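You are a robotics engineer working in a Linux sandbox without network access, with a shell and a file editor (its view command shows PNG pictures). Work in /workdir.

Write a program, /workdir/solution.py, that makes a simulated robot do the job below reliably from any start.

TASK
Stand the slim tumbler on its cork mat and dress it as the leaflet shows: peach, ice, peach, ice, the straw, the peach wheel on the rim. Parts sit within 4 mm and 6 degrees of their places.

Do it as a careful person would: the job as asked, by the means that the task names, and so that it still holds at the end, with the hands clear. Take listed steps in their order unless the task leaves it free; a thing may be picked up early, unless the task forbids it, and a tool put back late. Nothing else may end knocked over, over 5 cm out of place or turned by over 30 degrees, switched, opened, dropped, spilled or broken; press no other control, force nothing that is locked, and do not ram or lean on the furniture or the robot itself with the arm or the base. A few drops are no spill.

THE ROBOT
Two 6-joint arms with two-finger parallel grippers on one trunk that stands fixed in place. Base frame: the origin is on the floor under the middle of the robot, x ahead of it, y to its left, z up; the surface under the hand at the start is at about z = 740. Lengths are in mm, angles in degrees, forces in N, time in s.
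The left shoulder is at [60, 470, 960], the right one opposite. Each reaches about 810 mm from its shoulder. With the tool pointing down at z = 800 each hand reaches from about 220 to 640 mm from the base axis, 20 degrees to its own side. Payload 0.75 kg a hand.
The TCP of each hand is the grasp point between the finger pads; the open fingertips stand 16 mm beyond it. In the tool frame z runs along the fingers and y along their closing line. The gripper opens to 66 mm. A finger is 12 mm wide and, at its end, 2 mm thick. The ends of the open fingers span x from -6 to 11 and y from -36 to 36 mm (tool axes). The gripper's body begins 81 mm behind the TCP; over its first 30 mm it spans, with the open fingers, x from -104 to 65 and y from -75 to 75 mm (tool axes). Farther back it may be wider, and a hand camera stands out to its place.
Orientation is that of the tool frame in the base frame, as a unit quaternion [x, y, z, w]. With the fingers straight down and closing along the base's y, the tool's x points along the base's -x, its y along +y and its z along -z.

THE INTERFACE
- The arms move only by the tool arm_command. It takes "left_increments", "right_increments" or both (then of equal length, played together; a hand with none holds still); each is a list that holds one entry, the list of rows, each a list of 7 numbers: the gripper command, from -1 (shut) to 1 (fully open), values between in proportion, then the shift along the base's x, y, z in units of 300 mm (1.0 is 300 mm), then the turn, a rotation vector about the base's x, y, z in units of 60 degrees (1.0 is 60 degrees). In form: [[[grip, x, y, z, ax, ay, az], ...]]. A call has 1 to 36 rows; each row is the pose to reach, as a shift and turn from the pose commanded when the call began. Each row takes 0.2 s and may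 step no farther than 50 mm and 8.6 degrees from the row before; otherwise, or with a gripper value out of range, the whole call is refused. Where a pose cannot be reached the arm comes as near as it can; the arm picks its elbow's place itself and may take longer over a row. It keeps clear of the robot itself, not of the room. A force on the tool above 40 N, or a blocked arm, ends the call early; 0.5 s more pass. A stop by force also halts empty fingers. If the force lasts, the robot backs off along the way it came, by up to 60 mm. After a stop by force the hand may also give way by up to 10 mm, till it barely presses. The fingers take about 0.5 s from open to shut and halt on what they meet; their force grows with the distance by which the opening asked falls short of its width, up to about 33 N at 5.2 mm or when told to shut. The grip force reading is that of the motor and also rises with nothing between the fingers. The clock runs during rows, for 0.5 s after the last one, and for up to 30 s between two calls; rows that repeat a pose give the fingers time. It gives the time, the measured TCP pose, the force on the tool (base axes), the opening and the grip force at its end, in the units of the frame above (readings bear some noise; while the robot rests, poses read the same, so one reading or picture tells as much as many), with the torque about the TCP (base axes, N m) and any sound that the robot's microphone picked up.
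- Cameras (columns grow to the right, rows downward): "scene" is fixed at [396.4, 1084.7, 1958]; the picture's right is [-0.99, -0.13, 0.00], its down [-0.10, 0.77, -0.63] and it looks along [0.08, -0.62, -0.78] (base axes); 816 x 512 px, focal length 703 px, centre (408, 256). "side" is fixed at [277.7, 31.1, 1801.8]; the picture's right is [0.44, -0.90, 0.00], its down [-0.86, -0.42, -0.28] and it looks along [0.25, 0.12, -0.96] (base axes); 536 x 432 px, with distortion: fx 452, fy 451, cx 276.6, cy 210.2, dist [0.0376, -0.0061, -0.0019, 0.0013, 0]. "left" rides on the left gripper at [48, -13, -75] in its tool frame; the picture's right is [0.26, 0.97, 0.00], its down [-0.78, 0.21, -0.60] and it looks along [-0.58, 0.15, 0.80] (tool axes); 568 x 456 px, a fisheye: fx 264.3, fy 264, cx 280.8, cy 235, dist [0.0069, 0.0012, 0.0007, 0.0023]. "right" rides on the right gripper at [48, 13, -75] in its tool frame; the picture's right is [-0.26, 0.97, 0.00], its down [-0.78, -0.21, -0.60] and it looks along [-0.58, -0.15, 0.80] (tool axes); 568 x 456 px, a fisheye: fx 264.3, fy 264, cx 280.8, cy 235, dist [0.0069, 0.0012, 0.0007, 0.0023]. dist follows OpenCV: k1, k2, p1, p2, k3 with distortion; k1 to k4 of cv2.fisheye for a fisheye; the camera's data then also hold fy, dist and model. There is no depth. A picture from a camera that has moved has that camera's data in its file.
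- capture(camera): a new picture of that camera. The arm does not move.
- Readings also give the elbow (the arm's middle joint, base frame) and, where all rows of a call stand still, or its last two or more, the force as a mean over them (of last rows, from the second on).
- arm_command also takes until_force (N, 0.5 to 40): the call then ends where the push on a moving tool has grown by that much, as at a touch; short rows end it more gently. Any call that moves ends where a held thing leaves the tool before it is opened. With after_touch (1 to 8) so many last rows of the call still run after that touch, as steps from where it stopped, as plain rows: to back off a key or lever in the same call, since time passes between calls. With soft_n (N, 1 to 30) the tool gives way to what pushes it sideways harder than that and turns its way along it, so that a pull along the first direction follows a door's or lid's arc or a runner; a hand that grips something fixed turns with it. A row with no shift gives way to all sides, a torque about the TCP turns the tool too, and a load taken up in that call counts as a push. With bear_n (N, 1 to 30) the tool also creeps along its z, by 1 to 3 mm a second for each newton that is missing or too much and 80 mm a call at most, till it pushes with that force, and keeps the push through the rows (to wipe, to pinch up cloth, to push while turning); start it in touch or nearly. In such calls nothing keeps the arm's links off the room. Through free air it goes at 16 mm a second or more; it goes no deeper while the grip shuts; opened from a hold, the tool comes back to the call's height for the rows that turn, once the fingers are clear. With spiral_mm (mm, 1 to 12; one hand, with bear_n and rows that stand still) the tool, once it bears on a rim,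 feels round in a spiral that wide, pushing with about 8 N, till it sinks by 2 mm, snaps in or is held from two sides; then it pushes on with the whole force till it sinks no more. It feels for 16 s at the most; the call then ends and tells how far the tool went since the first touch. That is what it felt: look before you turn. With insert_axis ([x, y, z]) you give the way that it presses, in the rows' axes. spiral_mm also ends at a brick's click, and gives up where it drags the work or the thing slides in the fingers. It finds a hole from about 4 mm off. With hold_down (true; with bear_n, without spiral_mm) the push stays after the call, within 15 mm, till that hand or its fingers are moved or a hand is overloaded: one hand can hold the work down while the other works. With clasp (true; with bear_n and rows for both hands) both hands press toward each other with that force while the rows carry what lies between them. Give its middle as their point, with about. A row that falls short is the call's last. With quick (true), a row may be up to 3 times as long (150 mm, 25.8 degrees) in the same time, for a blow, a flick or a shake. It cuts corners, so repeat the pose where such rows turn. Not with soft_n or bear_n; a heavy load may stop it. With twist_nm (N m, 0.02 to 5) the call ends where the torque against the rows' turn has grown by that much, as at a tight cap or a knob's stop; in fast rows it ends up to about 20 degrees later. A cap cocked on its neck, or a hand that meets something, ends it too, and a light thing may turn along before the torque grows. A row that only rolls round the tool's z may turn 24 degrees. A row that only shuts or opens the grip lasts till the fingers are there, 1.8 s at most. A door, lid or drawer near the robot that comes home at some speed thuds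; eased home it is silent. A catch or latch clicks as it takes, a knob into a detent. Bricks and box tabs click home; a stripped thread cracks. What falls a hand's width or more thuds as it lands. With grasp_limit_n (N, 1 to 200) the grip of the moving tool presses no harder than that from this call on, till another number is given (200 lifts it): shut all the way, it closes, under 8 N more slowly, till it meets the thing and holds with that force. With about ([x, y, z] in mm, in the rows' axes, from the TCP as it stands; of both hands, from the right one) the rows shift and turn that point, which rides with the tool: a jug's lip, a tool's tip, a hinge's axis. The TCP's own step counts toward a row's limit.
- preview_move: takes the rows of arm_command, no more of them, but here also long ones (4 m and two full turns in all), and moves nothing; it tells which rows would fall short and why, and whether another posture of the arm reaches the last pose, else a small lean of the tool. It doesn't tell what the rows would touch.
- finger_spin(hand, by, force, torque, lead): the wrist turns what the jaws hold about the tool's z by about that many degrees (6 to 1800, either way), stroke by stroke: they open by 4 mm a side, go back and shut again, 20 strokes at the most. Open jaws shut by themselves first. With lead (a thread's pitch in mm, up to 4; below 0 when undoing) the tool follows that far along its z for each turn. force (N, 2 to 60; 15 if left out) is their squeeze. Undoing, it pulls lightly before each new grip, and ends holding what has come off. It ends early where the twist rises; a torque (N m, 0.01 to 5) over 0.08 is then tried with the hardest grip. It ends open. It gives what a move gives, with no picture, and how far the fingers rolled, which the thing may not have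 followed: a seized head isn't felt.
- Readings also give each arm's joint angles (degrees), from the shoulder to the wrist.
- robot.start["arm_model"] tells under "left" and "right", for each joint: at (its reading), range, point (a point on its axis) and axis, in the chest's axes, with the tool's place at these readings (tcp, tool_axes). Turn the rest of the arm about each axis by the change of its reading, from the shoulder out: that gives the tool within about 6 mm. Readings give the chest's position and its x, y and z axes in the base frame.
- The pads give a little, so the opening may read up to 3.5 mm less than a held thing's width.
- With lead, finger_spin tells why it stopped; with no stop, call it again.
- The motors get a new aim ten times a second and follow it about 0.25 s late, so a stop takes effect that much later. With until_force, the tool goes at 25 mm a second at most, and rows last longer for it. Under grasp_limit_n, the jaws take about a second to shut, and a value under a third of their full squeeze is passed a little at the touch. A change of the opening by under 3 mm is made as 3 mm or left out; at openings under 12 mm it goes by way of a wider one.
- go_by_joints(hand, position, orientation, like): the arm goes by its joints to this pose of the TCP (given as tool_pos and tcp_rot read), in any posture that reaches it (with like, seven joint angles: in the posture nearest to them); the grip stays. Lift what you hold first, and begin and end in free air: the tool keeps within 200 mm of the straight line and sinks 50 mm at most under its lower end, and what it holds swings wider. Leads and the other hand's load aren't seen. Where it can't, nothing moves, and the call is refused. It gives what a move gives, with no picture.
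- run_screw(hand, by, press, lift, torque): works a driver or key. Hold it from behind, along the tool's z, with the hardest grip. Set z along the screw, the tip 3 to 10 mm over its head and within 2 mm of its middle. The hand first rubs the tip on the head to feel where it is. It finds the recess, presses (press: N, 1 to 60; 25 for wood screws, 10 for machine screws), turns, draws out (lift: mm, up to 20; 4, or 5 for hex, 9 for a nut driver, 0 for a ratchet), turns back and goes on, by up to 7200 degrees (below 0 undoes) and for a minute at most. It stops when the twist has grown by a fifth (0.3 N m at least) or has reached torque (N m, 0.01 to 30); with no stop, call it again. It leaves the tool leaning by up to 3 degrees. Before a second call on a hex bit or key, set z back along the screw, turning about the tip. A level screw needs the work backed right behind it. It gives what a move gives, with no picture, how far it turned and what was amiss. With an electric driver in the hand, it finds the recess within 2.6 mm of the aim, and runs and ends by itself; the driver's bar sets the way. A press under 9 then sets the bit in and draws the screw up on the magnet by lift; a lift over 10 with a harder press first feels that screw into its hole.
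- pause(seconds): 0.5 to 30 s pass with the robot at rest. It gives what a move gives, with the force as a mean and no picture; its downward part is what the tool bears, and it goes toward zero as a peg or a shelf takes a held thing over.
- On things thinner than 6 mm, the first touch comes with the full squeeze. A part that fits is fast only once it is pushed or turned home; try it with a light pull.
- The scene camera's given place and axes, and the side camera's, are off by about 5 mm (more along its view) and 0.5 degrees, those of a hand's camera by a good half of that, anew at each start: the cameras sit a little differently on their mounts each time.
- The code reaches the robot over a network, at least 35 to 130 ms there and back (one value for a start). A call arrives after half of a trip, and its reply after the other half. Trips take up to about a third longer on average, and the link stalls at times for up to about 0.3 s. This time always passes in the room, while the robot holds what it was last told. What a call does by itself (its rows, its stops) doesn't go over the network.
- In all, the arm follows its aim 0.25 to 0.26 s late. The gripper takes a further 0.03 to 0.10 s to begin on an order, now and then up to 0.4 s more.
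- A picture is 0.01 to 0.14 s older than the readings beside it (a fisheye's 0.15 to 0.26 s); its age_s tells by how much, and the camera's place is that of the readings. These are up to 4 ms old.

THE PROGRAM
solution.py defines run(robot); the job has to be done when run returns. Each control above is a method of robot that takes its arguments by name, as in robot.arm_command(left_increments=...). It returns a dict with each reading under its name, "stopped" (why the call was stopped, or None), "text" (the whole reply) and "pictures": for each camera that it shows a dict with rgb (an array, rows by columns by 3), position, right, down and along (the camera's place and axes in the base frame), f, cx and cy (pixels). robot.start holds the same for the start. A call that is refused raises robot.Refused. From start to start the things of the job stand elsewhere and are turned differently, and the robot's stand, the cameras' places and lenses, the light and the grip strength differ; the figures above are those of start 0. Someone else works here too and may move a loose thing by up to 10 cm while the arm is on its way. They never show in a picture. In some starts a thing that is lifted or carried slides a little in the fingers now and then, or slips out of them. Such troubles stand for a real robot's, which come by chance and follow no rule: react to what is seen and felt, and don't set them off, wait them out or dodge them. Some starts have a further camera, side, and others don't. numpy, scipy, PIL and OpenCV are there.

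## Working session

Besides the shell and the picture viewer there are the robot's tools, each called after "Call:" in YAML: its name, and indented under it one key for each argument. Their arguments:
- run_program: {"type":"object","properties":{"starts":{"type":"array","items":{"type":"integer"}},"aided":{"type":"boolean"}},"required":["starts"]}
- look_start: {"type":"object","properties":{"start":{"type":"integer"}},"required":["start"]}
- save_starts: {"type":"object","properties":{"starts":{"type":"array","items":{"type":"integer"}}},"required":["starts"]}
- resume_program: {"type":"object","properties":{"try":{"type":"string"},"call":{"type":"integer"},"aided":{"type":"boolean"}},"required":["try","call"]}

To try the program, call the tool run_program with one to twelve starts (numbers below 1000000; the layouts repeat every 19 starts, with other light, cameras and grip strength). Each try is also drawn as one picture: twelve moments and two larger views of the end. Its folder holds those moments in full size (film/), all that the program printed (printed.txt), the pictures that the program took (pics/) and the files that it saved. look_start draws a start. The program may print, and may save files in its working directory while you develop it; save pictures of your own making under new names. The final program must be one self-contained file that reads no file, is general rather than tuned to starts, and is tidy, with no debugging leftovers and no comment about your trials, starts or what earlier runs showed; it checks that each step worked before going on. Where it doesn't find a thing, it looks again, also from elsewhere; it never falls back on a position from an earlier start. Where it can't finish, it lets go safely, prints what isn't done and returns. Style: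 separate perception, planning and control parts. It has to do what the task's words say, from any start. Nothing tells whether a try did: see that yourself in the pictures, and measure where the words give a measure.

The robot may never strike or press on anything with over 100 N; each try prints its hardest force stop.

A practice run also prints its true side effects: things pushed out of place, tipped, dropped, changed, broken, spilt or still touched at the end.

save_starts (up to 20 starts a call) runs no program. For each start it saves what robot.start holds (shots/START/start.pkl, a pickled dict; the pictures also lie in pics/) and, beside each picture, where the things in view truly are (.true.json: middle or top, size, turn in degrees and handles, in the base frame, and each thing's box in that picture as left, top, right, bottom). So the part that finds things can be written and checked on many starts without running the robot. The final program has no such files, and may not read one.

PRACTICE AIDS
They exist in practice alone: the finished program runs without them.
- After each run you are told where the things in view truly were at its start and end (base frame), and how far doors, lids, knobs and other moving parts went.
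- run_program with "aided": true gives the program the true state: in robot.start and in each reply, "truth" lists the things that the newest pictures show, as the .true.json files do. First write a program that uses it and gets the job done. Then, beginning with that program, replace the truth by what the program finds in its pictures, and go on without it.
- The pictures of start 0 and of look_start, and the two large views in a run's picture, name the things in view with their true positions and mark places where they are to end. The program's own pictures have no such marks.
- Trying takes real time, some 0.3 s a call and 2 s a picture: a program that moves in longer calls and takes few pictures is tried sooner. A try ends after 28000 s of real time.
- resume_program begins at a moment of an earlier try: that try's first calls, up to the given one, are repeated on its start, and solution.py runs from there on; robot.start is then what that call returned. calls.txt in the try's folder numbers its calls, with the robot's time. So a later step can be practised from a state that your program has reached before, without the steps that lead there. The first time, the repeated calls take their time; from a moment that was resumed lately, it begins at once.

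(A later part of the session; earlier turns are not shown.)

View /workdir/tmp/a.png

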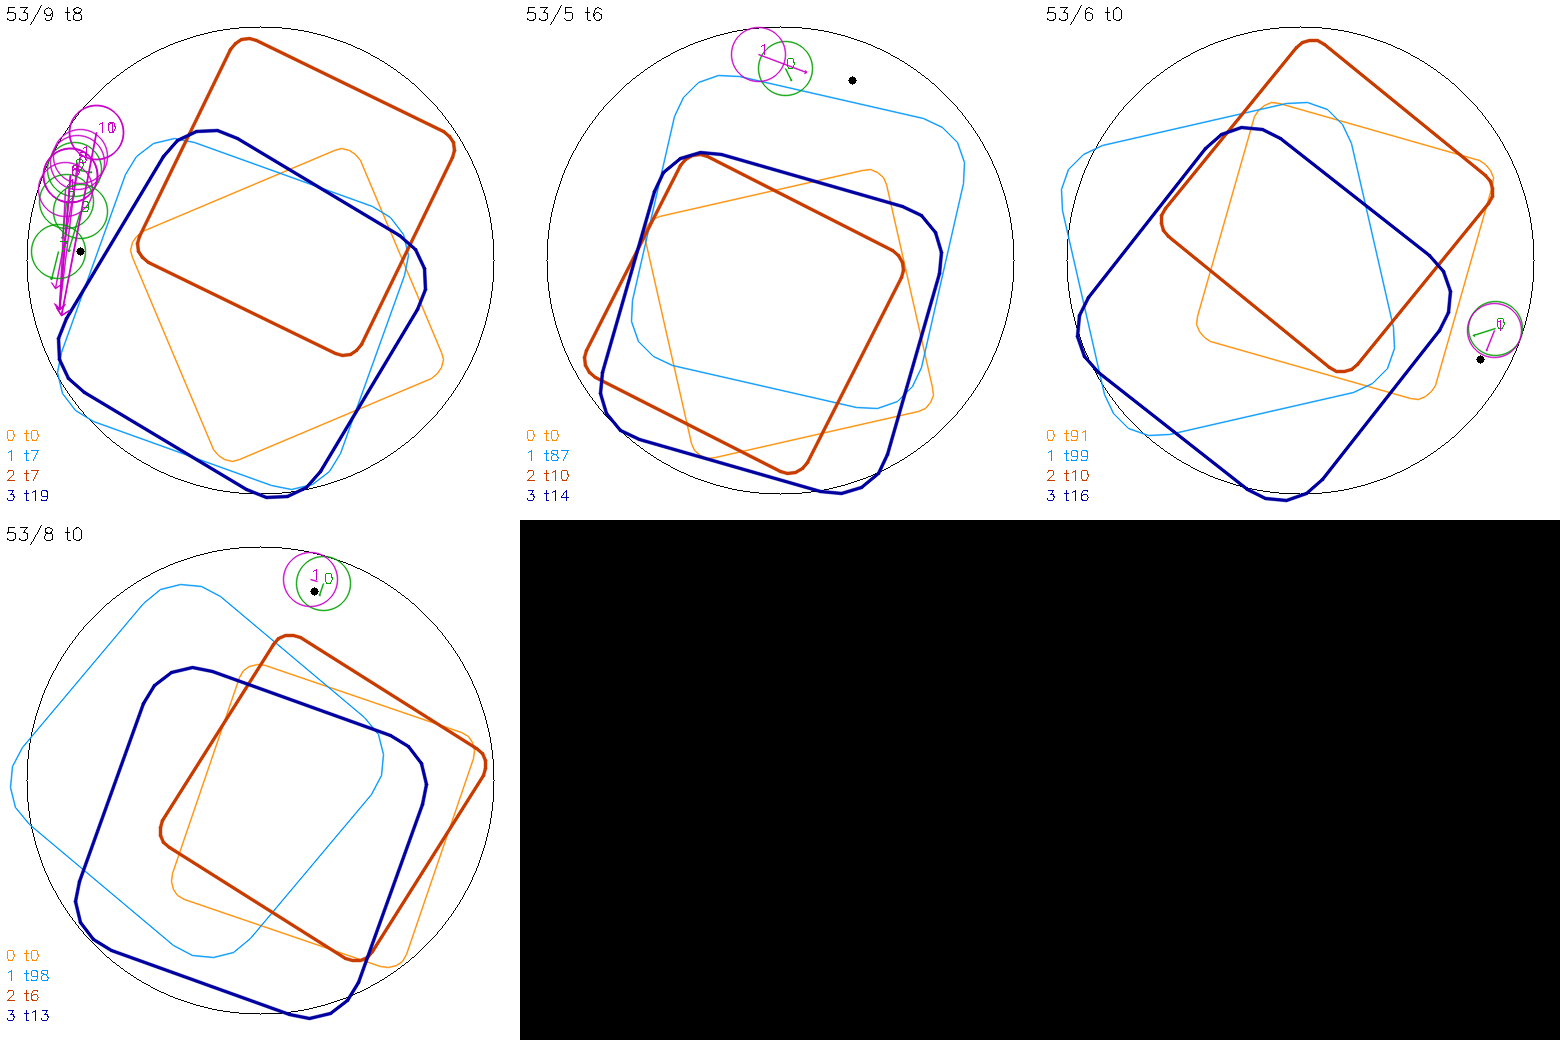

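```bash
cd /workdir; wc -l src/*.py; cat src/p5_control.py
```

```text
  161 src/p1_geometry.py
  594 src/p2_perception.py
  124 src/p3_eyes.py
  198 src/p4_planning.py
  127 src/p5_control.py
  472 src/p6_job.py
 1676 total
# ======================================================================================
# Control
# ======================================================================================

class Arm:
    """Drives one arm. Its joints stick, so each command leads the way that a joint is going."""
    PLAY = np.array([0.10, 0.72, 0.13, 0.13, 0.18, 0.11])   # the lead that a joint needs to move
    MOST_ROWS = 34

    def __init__(self, robot, world, side):
        self.robot, self.world, self.side = robot, world, side
        self.plan, self.model = Planner(world, side), world.arms[side]
        self.opening, self.held_width = FULL_WIDTH, 0.0
        self.forget_command()

    @property
    def tool(self):
        return self.world.tool(self.side)

    @property
    def width(self):
        return self.model.width

    def forget_command(self):
        self.command, self.lead = self.model.joints.copy(), np.zeros(6)

    def play(self, joints):
        T, _, points = self.model.kinematics.forward(joints)
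        reach = length((placed(T, [0, 0, -100]) - points[1])[:2])
        return self.PLAY * [1, reach / 525, 1, 1, 1, 1]

    def send(self, commands, **options):
        """Plays joint commands as rows. Returns why the call was stopped, or None."""
        forward = self.model.kinematics.forward
        start = forward(self.command)[0]
        rows = [[float(self.opening / 33 - 1), *map(float, twist_between(start, forward(q)[0]) / ([300] * 3 + [60] * 3))]
                for q in commands]
        try:
            reply = self.robot.arm_command(**{self.side + "_increments": [rows]}, **options)
        except self.robot.Refused as refusal:
            raise Trouble(f"a move was refused: {refusal}")
        self.world.read(reply)
        self.command = commands[-1]
        if reply["stopped"]:
            self.forget_command()
        return reply["stopped"]

    def follow(self, path, rest=2, **options):
        """Moves along a path of true joint angles, then rests for some rows."""
        joints, command, commands = self.plan.present(), self.command, []
        for following in path:
            step, play = following - joints, self.play(following)
            lead = np.clip(self.lead + step * play / 0.025, -play, play)
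            command = command + step + lead - self.lead
            commands.append(command)
            joints, self.lead = following, lead
        commands += [command] * rest
        for first in range(0, len(commands), self.MOST_ROWS):
            stopped = self.send(commands[first:first + self.MOST_ROWS], **options)
            if stopped:
                raise Trouble(f"the {self.side} arm was stopped: {stopped}")

    def slide(self, goal, step=26.0, **options):
        self.follow(self.plan.line(self.plan.present(), goal, step), **options)

    def rise(self, height, step=26.0):
        self.slide(self.plan.within_reach(shifted(self.tool, height * UP)), step)

    def travel(self, goal, **options):
        self.follow(self.plan.route(goal, self.width, **options))

    def settle(self, goal, across=0.6, down=1.2, angle=0.6, tries=7):
        """Corrects the pose till it is at the goal, asking a little less with each try."""
        for attempt in range(tries):
            error = twist_between(self.tool, goal) / (1 + 0.15 * attempt)
            if length(error[:2]) < across and abs(error[2]) < down and length(error[3:]) < angle:
                return
            self.slide(goal, 10.0, rest=1)

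    def reach(self, goal, step=10.0):
        self.slide(goal, step)
        self.settle(goal)

    def open(self, width=FULL_WIDTH, **options):
        self.opening = min(width, FULL_WIDTH)
        self.send([self.command] * 2, **options)

    def bears(self, force):
        """Whether the fingers press harder than this. A close reading is taken again."""
        readings = [self.model.squeeze]
        while len(readings) < 3 and abs(np.mean(readings) - force) < 0.5:
            self.send([self.command])
            readings.append(self.model.squeeze)
        return np.mean(readings) > force

    def shut(self, force):
        """Shuts the fingers with this force at most."""
        self.opening = 0.0
        self.send([self.command] * 3, grasp_limit_n=force)
        for _ in range(6):
            before = self.width
            self.send([self.command] * 2)
            if abs(self.width - before) < 0.3:
                break

    def prime(self):
        """Readies the empty fingers for a pinch.

        Under 10 mm they move in steps of 2 mm. They land as far over an even width as twice the
        fraction of their opening, so they close on nothing till that is well short of the next one.
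        """
        for _ in range(30):
            self.open(16, grasp_limit_n=200)
            print("prime", self.width)  # dbg
            if 0.45 < self.width % 1 < 0.82:
                break
            self.open(8)

    def pinch(self, width):
        """Closes on a thin, soft thing that shutting would crush, by asking for no less than its width."""
        for _ in range(14):
            self.open(16)
            self.open(width)
            print("pinch", round(width, 2), self.width, self.model.squeeze)  # dbg
            if self.bears(0.9):
                break
            width = min(width, self.width + 0.2)
```

```bash
cd /workdir; cat src/p6_job.py
```

```text
# ======================================================================================
# The job: finding, taking and carrying
# ======================================================================================

@dataclass
class Grip:
    """How a thing is taken."""
    opening: float          # of the fingers on their way in
    width: float            # of the thing between them
    depth: float            # how far the thing stands out over the pads
    force: float = None     # to shut the fingers with; none for a pinch


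class Worker:
    """The skills that the steps share."""
    HOMES = {PEACH: "board", WHEEL: "board", ICE: "pan", STRAW: "stand"}
    CLOSE_VIEWS = [(140, 25, 0), (110, 30, 30), (110, 30, -30)]     # height, lean, swing
    LOOKOUTS = {"left": [(540, 310), (450, 90), (560, 520), (620, 130), (400, 300), (400, 520)],
                "right": [(520, -110), (420, -200), (420, 0)]}
    PARKING = {"left": (400, 480), "right": (400, -340)}

    def __init__(self, robot):
        self.robot = robot
        self.world = World(robot.start)
        self.eyes = Eyes(robot, self.world)
        self.arms = {side: Arm(robot, self.world, side) for side in SIDES}
        self.left, self.right = self.arms["left"], self.arms["right"]
        self.things, self.where, self.place = self.world.things, self.world.where, self.world.place
        self.done = set()

    def park(self, arm):
        point = np.array([*self.PARKING[arm.side], 1010.0])
        goal = hand_at(point, arm.plan.outward(point), 15)
        if length(twist_between(arm.tool, goal)) > 30:
            arm.travel(goal)

    def survey(self):
        """Takes stock with the fixed cameras and from over the middle of the table."""
        large = [self.things[name] for name in ("glass", "mat", "board", "pan", "stand")]
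        for camera, data in self.robot.start["pictures"].items():
            if camera not in SIDES:
                self.eyes.look(camera, self.world.develop(camera, data))
                for thing in large:
                    if thing.pose is None:
                        self.eyes.spot(thing)
        self.park(self.right)
        self.view(self.left, np.array([*self.LOOKOUTS["left"][0], TABLE]), 290)

    def view(self, arm, point, height, lean=15.0, swing=0.0):
        """Looks at a place with a hand's camera, and drops from the world what is plainly not there."""
        arm.travel(arm.plan.view(point * [1, 1, 0] + TABLE * UP, height, lean, swing))
        for thing, seen in self.eyes.look(arm.side).items():
            if seen is False and thing.holder is None and thing.fit.visible > 0.8:
                print("gone", thing.name, round(thing.fit.support, 2))  # dbg
                self.world.lose(thing)

    def find(self, thing):
        """Searches from one viewpoint after another till the thing's place is known."""
        if thing.pose is None and not any(self.search(thing)):
            raise Trouble(f"the {thing.name} is not to be found")

    def search(self, thing):
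        arm = self.right if thing.kind in (STAND, STRAW) else self.left
        small, last = thing.kind in self.HOMES, thing.last_place
        if small:
            home = self.things[self.HOMES[thing.kind]]
            for height, lean, swing in self.CLOSE_VIEWS:
                self.find(home)
                self.view(arm, self.place(home), height + 110 * (thing.kind is STRAW), lean, swing)
                if home.pose is not None:
                    self.spot_contents(home)
                yield thing.pose is not None
        elif last is not None:
            yield self.eyes.spot(thing, around(last, 130))
        if last is not None:
            self.view(arm, last, 200 if small else 290)
            yield self.eyes.spot(thing, around(last, 160))
        for point in self.LOOKOUTS[arm.side]:
            for camera in self.world.cameras.keys() - set(SIDES) if not small else ():
                self.eyes.look(camera)
                yield self.eyes.spot(thing)
            self.view(arm, np.array([*point, TABLE]), 200 if small else 290)
            yield self.eyes.spot(thing)

    def spot_contents(self, home):
        for name in ("wheel", "peach 1", "peach 2", "ice 1", "ice 2", "straw"):
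            thing, point = self.things[name], self.place(home)
            if self.HOMES[thing.kind] == home.name and thing.pose is None and thing not in self.done:
                if thing.kind is STRAW:
                    self.eyes.spot_at(thing, pose(point + (STRAW.height - STAND.height) * UP), [3, 3, 0.3, 2, 2, 0])
                else:
                    self.eyes.spot(thing, around(point, 1.4 * home.kind.radius), self.world.ground(point))

    def miss(self, thing):
        if thing.holder is None:
            self.world.lose(thing)
        raise Trouble(f"the {thing.name} is not where it was")

    def confirm(self, arm, thing):
        """Looks with the hand's camera, and fails if the thing is not where it was."""
        if self.eyes.look(arm.side)[thing] is False:
            self.miss(thing)

    def take(self, arm, thing, choose, grip):
        """Comes in along the thing's z to the hand's pose that choose gives, and shuts the fingers."""
        def backed(distance):
            T = self.where(thing)
            return shifted(T @ grasp, distance * T[:3, 2])

        grasp = inverse(self.where(thing)) @ choose()
        arm.opening = FULL_WIDTH
        arm.travel(arm.plan.within_reach(backed(grip.depth + 70)))
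        self.confirm(arm, thing)
        if not grip.force:
            arm.prime()
        arm.opening = grip.opening
        grasp = inverse(self.where(thing)) @ choose()
        for distance in (grip.depth + 35, grip.depth + 12, 0):
            arm.slide(backed(distance), 14.0)
            if distance < grip.depth + 20:
                arm.settle(backed(distance))
            self.confirm(arm, thing)
        arm.settle(backed(0), across=1.0, down=1.5, angle=1.0)
        held = inverse(arm.tool) @ self.where(thing)
        if grip.force:
            arm.shut(grip.force)
        else:
            arm.pinch(grip.width - 0.15)
        print("took", thing.name, "off", (held @ grasp)[:3, 3], "width", arm.width)  # dbg
        if not (-5 < arm.width - grip.width < 6 and arm.bears(0.5)):
            arm.open(grip.opening)
            self.miss(thing)
        self.world.put(thing, centred(held, thing.kind), [0.8, 0.5, 0.8, 0.7, 1.0, 1.0], arm.side)
        arm.held_width = arm.width
        if thing.kind is STRAW:
            self.eyes.stripes = None
            self.check_load(arm)

    def check_load(self, arm, target=None):
        """Measures how the load lies in the fingers now, and where the thing is that it goes to."""
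        thing = self.world.load(arm.side)
        lever = thing.pose[:3, 3] - PAD
        self.world.loosen(thing.span, [0.05 if thing.kind is STRAW else 0.4, 0.1, 0.6, 0.2, 0.7, 0.2], lever)
        seen = self.eyes.look(arm.side)
        if (arm.width < 0.6 * arm.held_width
                or thing.kind in (WHEEL, STRAW) and not (self.eyes.shows_load(thing) and arm.bears(0.25))):
            self.world.lose(thing)
            raise Trouble(f"the {thing.name} has slipped out of the fingers")
        if seen[thing] is False and thing.kind is not ICE:
            self.world.loosen(thing.span, [5, 0.5, 8, 2, 8, 2], lever)
            seen[thing] = self.world.measure(self.eyes.picture, thing)
            print("slid?", thing.name, seen[thing])  # dbg
        if seen[target] is False:
            self.miss(target)

    def let_go(self, arm, spreads, wider=FULL_WIDTH):
        thing = self.world.load(arm.side)
        T = self.where(thing)
        arm.open(arm.width + wider)
        self.world.put(thing, T, spreads)


# ======================================================================================
# The job: its steps
# ======================================================================================

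class Job(Worker):
    TRIES = 5
    PIECES = ("peach 1", "ice 1", "peach 2", "ice 2")
    PIECE_GRIPS = {PEACH: Grip(40, PEACH_SIDE, 11, force=3), ICE: Grip(48, ICE_SIDE, 18, force=12)}
    GLASS_GRIP = Grip(FULL_WIDTH, 2 * GLASS_RADIUS, 28, force=25)
    STRAW_GRIP = Grip(40, 2 * STRAW_RADIUS, 12)
    WHEEL_GRIP = Grip(30, WHEEL_THICKNESS, 13)

    def __init__(self, robot):
        super().__init__(robot)
        self.glass, self.mat, self.straw, self.wheel = (self.things[n] for n in ("glass", "mat", "straw", "wheel"))
        self.filled, self.obstacles = 0.0, []

    def seat(self):
        return self.place(self.mat) + (GLASS_HEIGHT - MAT_RECESS) * UP

    def stand_glass(self):
        arm, glass, mat, seat = self.left, self.glass, self.mat, self.seat

        def choose():
            point, heading = self.place(glass) - 28 * UP, arm.plan.outward(seat())
            options = [(abs(lean - 20) / 3 + abs(swing) / 10 + arm.plan.strain(hand_at(seat(), heading, lean)),
                        hand_at(point, arm.plan.outward(point) + swing, lean))
                       for lean in range(10, 50, 5) for swing in (-30, -15, 0, 15, 30)]
            return arm.plan.choose(options, FULL_WIDTH, [glass])

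        def over_seat(height):
            return holding(glass.pose, pose(seat() + height * UP), arm.plan.outward(seat()))

        self.find(mat)
        if glass.holder is None:
            self.find(glass)
            self.take(arm, glass, choose, self.GLASS_GRIP)
            arm.rise(26, 10.0)
        self.check_load(arm)
        arm.travel(over_seat(22), level=True, step=14.0, gap=10.0)
        for height in (14, 9, 9):
            self.check_load(arm, mat)
            self.world.measure_foot(self.eyes.picture)
            arm.reach(over_seat(height), 8.0)
        for height in (3, -2):
            arm.slide(over_seat(height), 3.0)
        foot = placed(self.where(glass), -GLASS_HEIGHT * UP)
        arm.open()
        self.world.put(glass, pose([*foot[:2], seat()[2]]), [2, 2, 1, 0.15, 0.15, 0])
        self.world.loosen(mat.span, [1.5, 1.5, 0, 0, 0, 0])
        for height in (0, 60):
            arm.rise(height, 14.0)
            self.confirm(arm, glass)
            self.world.measure_foot(self.eyes.picture)
        offset = self.place(glass) - seat()
        print("glass offset", offset, "tilt", round(angle_between(self.where(glass)[:3, 2], UP), 1))  # dbg
        if length(offset) > 3.2:
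            raise Trouble("the glass is not in the middle of its mat")

    def look_into_glass(self):
        self.left.opening = FULL_WIDTH
        self.left.travel(self.left.plan.view_down(self.place(self.glass) + 120 * UP))
        self.confirm(self.left, self.glass)

    def add_piece(self, piece):
        arm, glass, grip = self.left, self.glass, self.PIECE_GRIPS[piece.kind]
        raised = grip.width / 2 - grip.depth    # the pads over the piece's middle

        def choose():
            T, over = self.where(piece), self.place(glass) + 50 * UP
            costs = {lean: abs(lean - 18) / 3 + min(arm.plan.strain(hand_at(over, arm.plan.outward(over), lean)), 30)
                     for lean in range(0, 55, 6)}
            options = [(cost + abs(askew) / 2 + abs(bank),
                        hand_at(T[:3, 3] + raised * UP, bearing(T[:3, 0]) + quarter + askew, lean, bank))
                       for (lean, cost), quarter, askew, bank
                       in itertools.product(costs.items(), (0, 90, 180, 270), (0, -12, 12), (0, -9, 9))]
            return arm.plan.choose(options, grip.opening, [piece])

        def over_glass(height):
            return holding(piece.pose, pose(self.place(glass) + height * UP), arm.plan.outward(self.place(glass)))

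        self.find(glass)
        if piece.holder is None:
            self.find(piece)
            self.take(arm, piece, choose, grip)
            arm.rise(45)
        self.check_load(arm)
        arm.travel(over_glass(52))
        for height in (26, 26, 10, 2.5 - raised):
            self.check_load(arm, glass)
            arm.reach(over_glass(height))
        arm.open(grip.width + 9)
        self.world.lose(piece)
        arm.rise(35, 12.0)
        self.look_into_glass()
        T = self.eyes.spot_in_glass(piece, GLASS_DEPTH - self.filled - 15)
        if T is None:
            raise Trouble(f"the {piece.name} has not landed in the glass")
        self.filled += 30.5
        self.obstacles.append((placed(T, piece.kind.shape), 1.5 if piece.kind is ICE else 0.0))
        self.done.add(piece)

    def fetch_straw(self):
        arm, straw = self.right, self.straw

        def choose():
            T = self.where(straw)
            heading = arm.plan.outward(T[:3, 3]) - bearing(T[:3, 0])
            options = [(abs(swing - 30) / 10 + abs(lean - 70) / 5, T @ hand_at(0 * UP, heading + swing, lean))
                       for swing in range(-45, 61, 15) for lean in (60, 70)]
            return arm.plan.choose(options, 40, [straw], rise=110)

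        self.park(self.left)
        self.find(straw)
        self.take(arm, straw, choose, replace(self.STRAW_GRIP, depth=STRAW_LENGTH / 2))
        for _ in range(3):
            arm.slide(shifted(arm.tool, 24 * self.where(straw)[:3, 2]), 8.0)
            self.check_load(arm)

    def hand_over(self):
        giver, taker, straw = self.right, self.left, self.straw
        meeting = pose((420, 0, 930), turn(25 * direction(190)))
        giver.travel(holding(straw.pose, meeting, 90))
        self.check_load(giver)

        def choose():
            T = self.where(straw)
            facing = heading_of(inverse(T) @ giver.tool) + 180
            return T @ hand_at((STRAW_LENGTH / 2 - self.STRAW_GRIP.depth) * UP, facing, 29)

        self.take(taker, straw, choose, self.STRAW_GRIP)
        giver.open(30)
        giver.slide(giver.tool @ pose((0, 0, -50)), 14.0)
        giver.opening = FULL_WIDTH
        self.park(giver)

    def sink_straw(self, side):
        """Slides the straw down along the wall till it stops. Returns how deep its tip has got."""
        arm, straw, glass = self.left, self.straw, self.glass
        out = direction(side)

        def upright(depth):
            centre = self.place(glass) + 18 * out + (STRAW_LENGTH / 2 - depth) * UP
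            return holding(straw.pose, pose(centre), arm.plan.outward(centre))

        def depth_of_tip():
            return self.place(glass)[2] - placed(self.where(straw), -STRAW_LENGTH / 2 * UP)[2]

        self.check_load(arm)
        arm.travel(upright(-25))
        for depth in (-8, -8, 8):
            self.check_load(arm, glass)
            arm.reach(upright(depth), 7.0)
        entry = shifted(upright(0), 2.5 * out - self.place(glass))
        room = placed(entry, PAD)[2] - 14
        start, slid = straw.pose, 0.0
        for depth in [*np.arange(9, min(GLASS_DEPTH + 4, room), 11.5), min(GLASS_DEPTH + 4, room)]:
            goal = shifted(entry, self.place(glass) - depth * UP)
            goal = swung(goal, placed(goal, PAD), (1.8 + depth / 60) * np.cross(out, UP))
            arm.slide(goal, 6.0, rest=1)
            arm.settle(goal, across=1.5, down=5.0, angle=1.0, tries=2)
            self.check_load(arm)
            before, slid = slid, placed(inverse(start), PAD)[2] - placed(inverse(straw.pose), PAD)[2]
            print("  straw", depth, round(depth_of_tip(), 1), "slid", round(slid, 1), round(straw.fit.support, 2))  # dbg
            if slid - before > 3 or slid > 7:
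                break
        return depth_of_tip()

    def release_straw(self):
        arm, straw = self.left, self.straw
        arm.open(14)
        self.world.lose(straw)
        arm.rise(35, 8.0)
        arm.open()

    def measure_straw(self):
        """Finds the straw in the glass. Returns its lean."""
        self.find(self.glass)
        self.world.lose(self.straw)
        self.look_into_glass()
        if not self.eyes.spot_straw_in_glass(self.straw):
            raise Trouble("the straw does not show in the glass")
        return angle_between(self.straw.pose[:3, 2], UP)

    def right_straw(self):
        """While the straw leans, takes it again and moves its tip under the place where it rests."""
        arm, straw = self.left, self.straw

        def choose():
            T = self.where(straw)
            heading = arm.plan.outward(T[:3, 3]) - bearing(T[:3, 0])
            options = [(abs(swing) / 10, T @ hand_at((STRAW_LENGTH / 2 - self.STRAW_GRIP.depth) * UP, heading + swing, 29))
                       for swing in (0, -20, 20)]
            return arm.plan.choose(options, 40, [straw], rise=30)

        if straw.holder is not None:
            self.release_straw()
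        for _ in range(3):
            lean = self.measure_straw()
            if lean < 4.5:
                return
            self.take(arm, straw, choose, self.STRAW_GRIP)
            T = self.where(straw)
            upright = swung(arm.tool, T[:3, 3], (lean - 1) * unit(np.cross(T[:3, 2], UP)))
            arm.rise(4, 3.0)
            arm.reach(shifted(upright, 4 * UP), 3.0)
            arm.slide(upright, 3.0)
            self.check_load(arm)
            self.release_straw()
        self.measure_straw()

    def add_straw(self):
        arm, straw, glass = self.left, self.straw, self.glass
        self.find(glass)
        if straw.holder is None:
            self.fetch_straw()
        if straw.holder == "right":
            self.hand_over()
        side = widest_gap(self.obstacles)
        depth = self.sink_straw(side)
        if depth < GLASS_DEPTH - 20:
            self.obstacles.append((ring(4, 0) + GLASS_BORE * direction(side), 0.0))
            arm.rise(depth + 20, 10.0)
            raise Trouble("a piece is in the straw's way")
        self.release_straw()
        self.done.add(straw)

    def add_wheel(self):
        arm, wheel, glass = self.left, self.wheel, self.glass

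        def on_rim(side, height):
            return self.place(glass) + 27.6 * direction(side) + (WHEEL_RADIUS - WHEEL_SLIT + height) * UP

        def places(held):
            return [(abs(swing) / 6, holding(held, pose(on_rim(side, 0)), side + flip), side, side + flip)
                    for swing in range(-90, 91, 15) for side in [bearing(self.place(glass) - self.place(self.straw)) + swing] for flip in (0, 180)]

        def choose():
            T, options = self.where(wheel), []
            for lean in range(0, 50, 5):
                grasp = hand_at(12 * UP, 0, lean)
                cost = abs(lean - 22) / 3 + min(cost + arm.plan.strain(shifted(at, 45 * UP))
                                                for cost, at, *_ in places(inverse(grasp)) if cost < 6)
                options += [(min(cost, 50), T @ hand_at(12 * UP, flip, lean)) for flip in (0, 180)]
            return arm.plan.choose(options, 30, [wheel], rise=40)

        self.find(glass)
        if self.straw.pose is None:
            self.measure_straw()
        if wheel.holder is None:
            self.find(wheel)
            self.take(arm, wheel, choose, self.WHEEL_GRIP)
            arm.rise(40, 8.0)
        self.check_load(arm)
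        _, side, heading = arm.plan.choose(places(wheel.pose), 22, [glass], rise=45)

        def over_rim(height):
            return holding(wheel.pose, pose(on_rim(side, height)), heading)

        arm.travel(over_rim(45))
        for height in (27, 27, 13, 4):
            self.check_load(arm, glass)
            arm.reach(over_rim(height), 5.0)
            print("  wheel", height, wheel.pose[:3, 3], round(wheel.fit.visible, 2), round(wheel.fit.support, 2))  # dbg
        self.check_load(arm)
        arm.slide(over_rim(-1.5), 3.0)
        self.let_go(arm, [2, 2, 2, 2, 0.5, 2], 10)
        arm.rise(35, 8.0)
        arm.open()
        self.confirm(arm, wheel)
        self.look_into_glass()
        print("wheel", side, heading, self.place(wheel) - on_rim(side, 0), wheel.pose[:3, 1])  # dbg

    def recover(self):
        """Finds out what the hands still hold."""
        for arm in self.arms.values():
            with suppress(Trouble):
                if self.world.load(arm.side) is not None:
                    self.check_load(arm)
            if self.world.load(arm.side) is None and arm.opening < 15:
                arm.open(arm.width + 10)

    def complete(self, step):
        for _ in range(self.TRIES):
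            try:
                step()
                return True
            except Trouble as trouble:
                print(f"Trying again, as {trouble}.")
                self.recover()
        return False

    def steps(self):
        pieces = [(name, partial(self.add_piece, self.things[name])) for name in self.PIECES]
        return [("the survey", self.survey), ("the glass on its mat", self.stand_glass), *pieces,
                ("the straw", self.add_straw), ("the straw upright", self.right_straw),
                ("the wheel", self.add_wheel)]

    def run(self):
        steps = self.steps()
        for index, (title, step) in enumerate(steps):
            if not self.complete(step):
                print("Not done:", ", ".join(title for title, _ in steps[index:]))
                return
        self.park(self.left)
        self.eyes.look("scene")


def run(robot):
    Job(robot).run()
```

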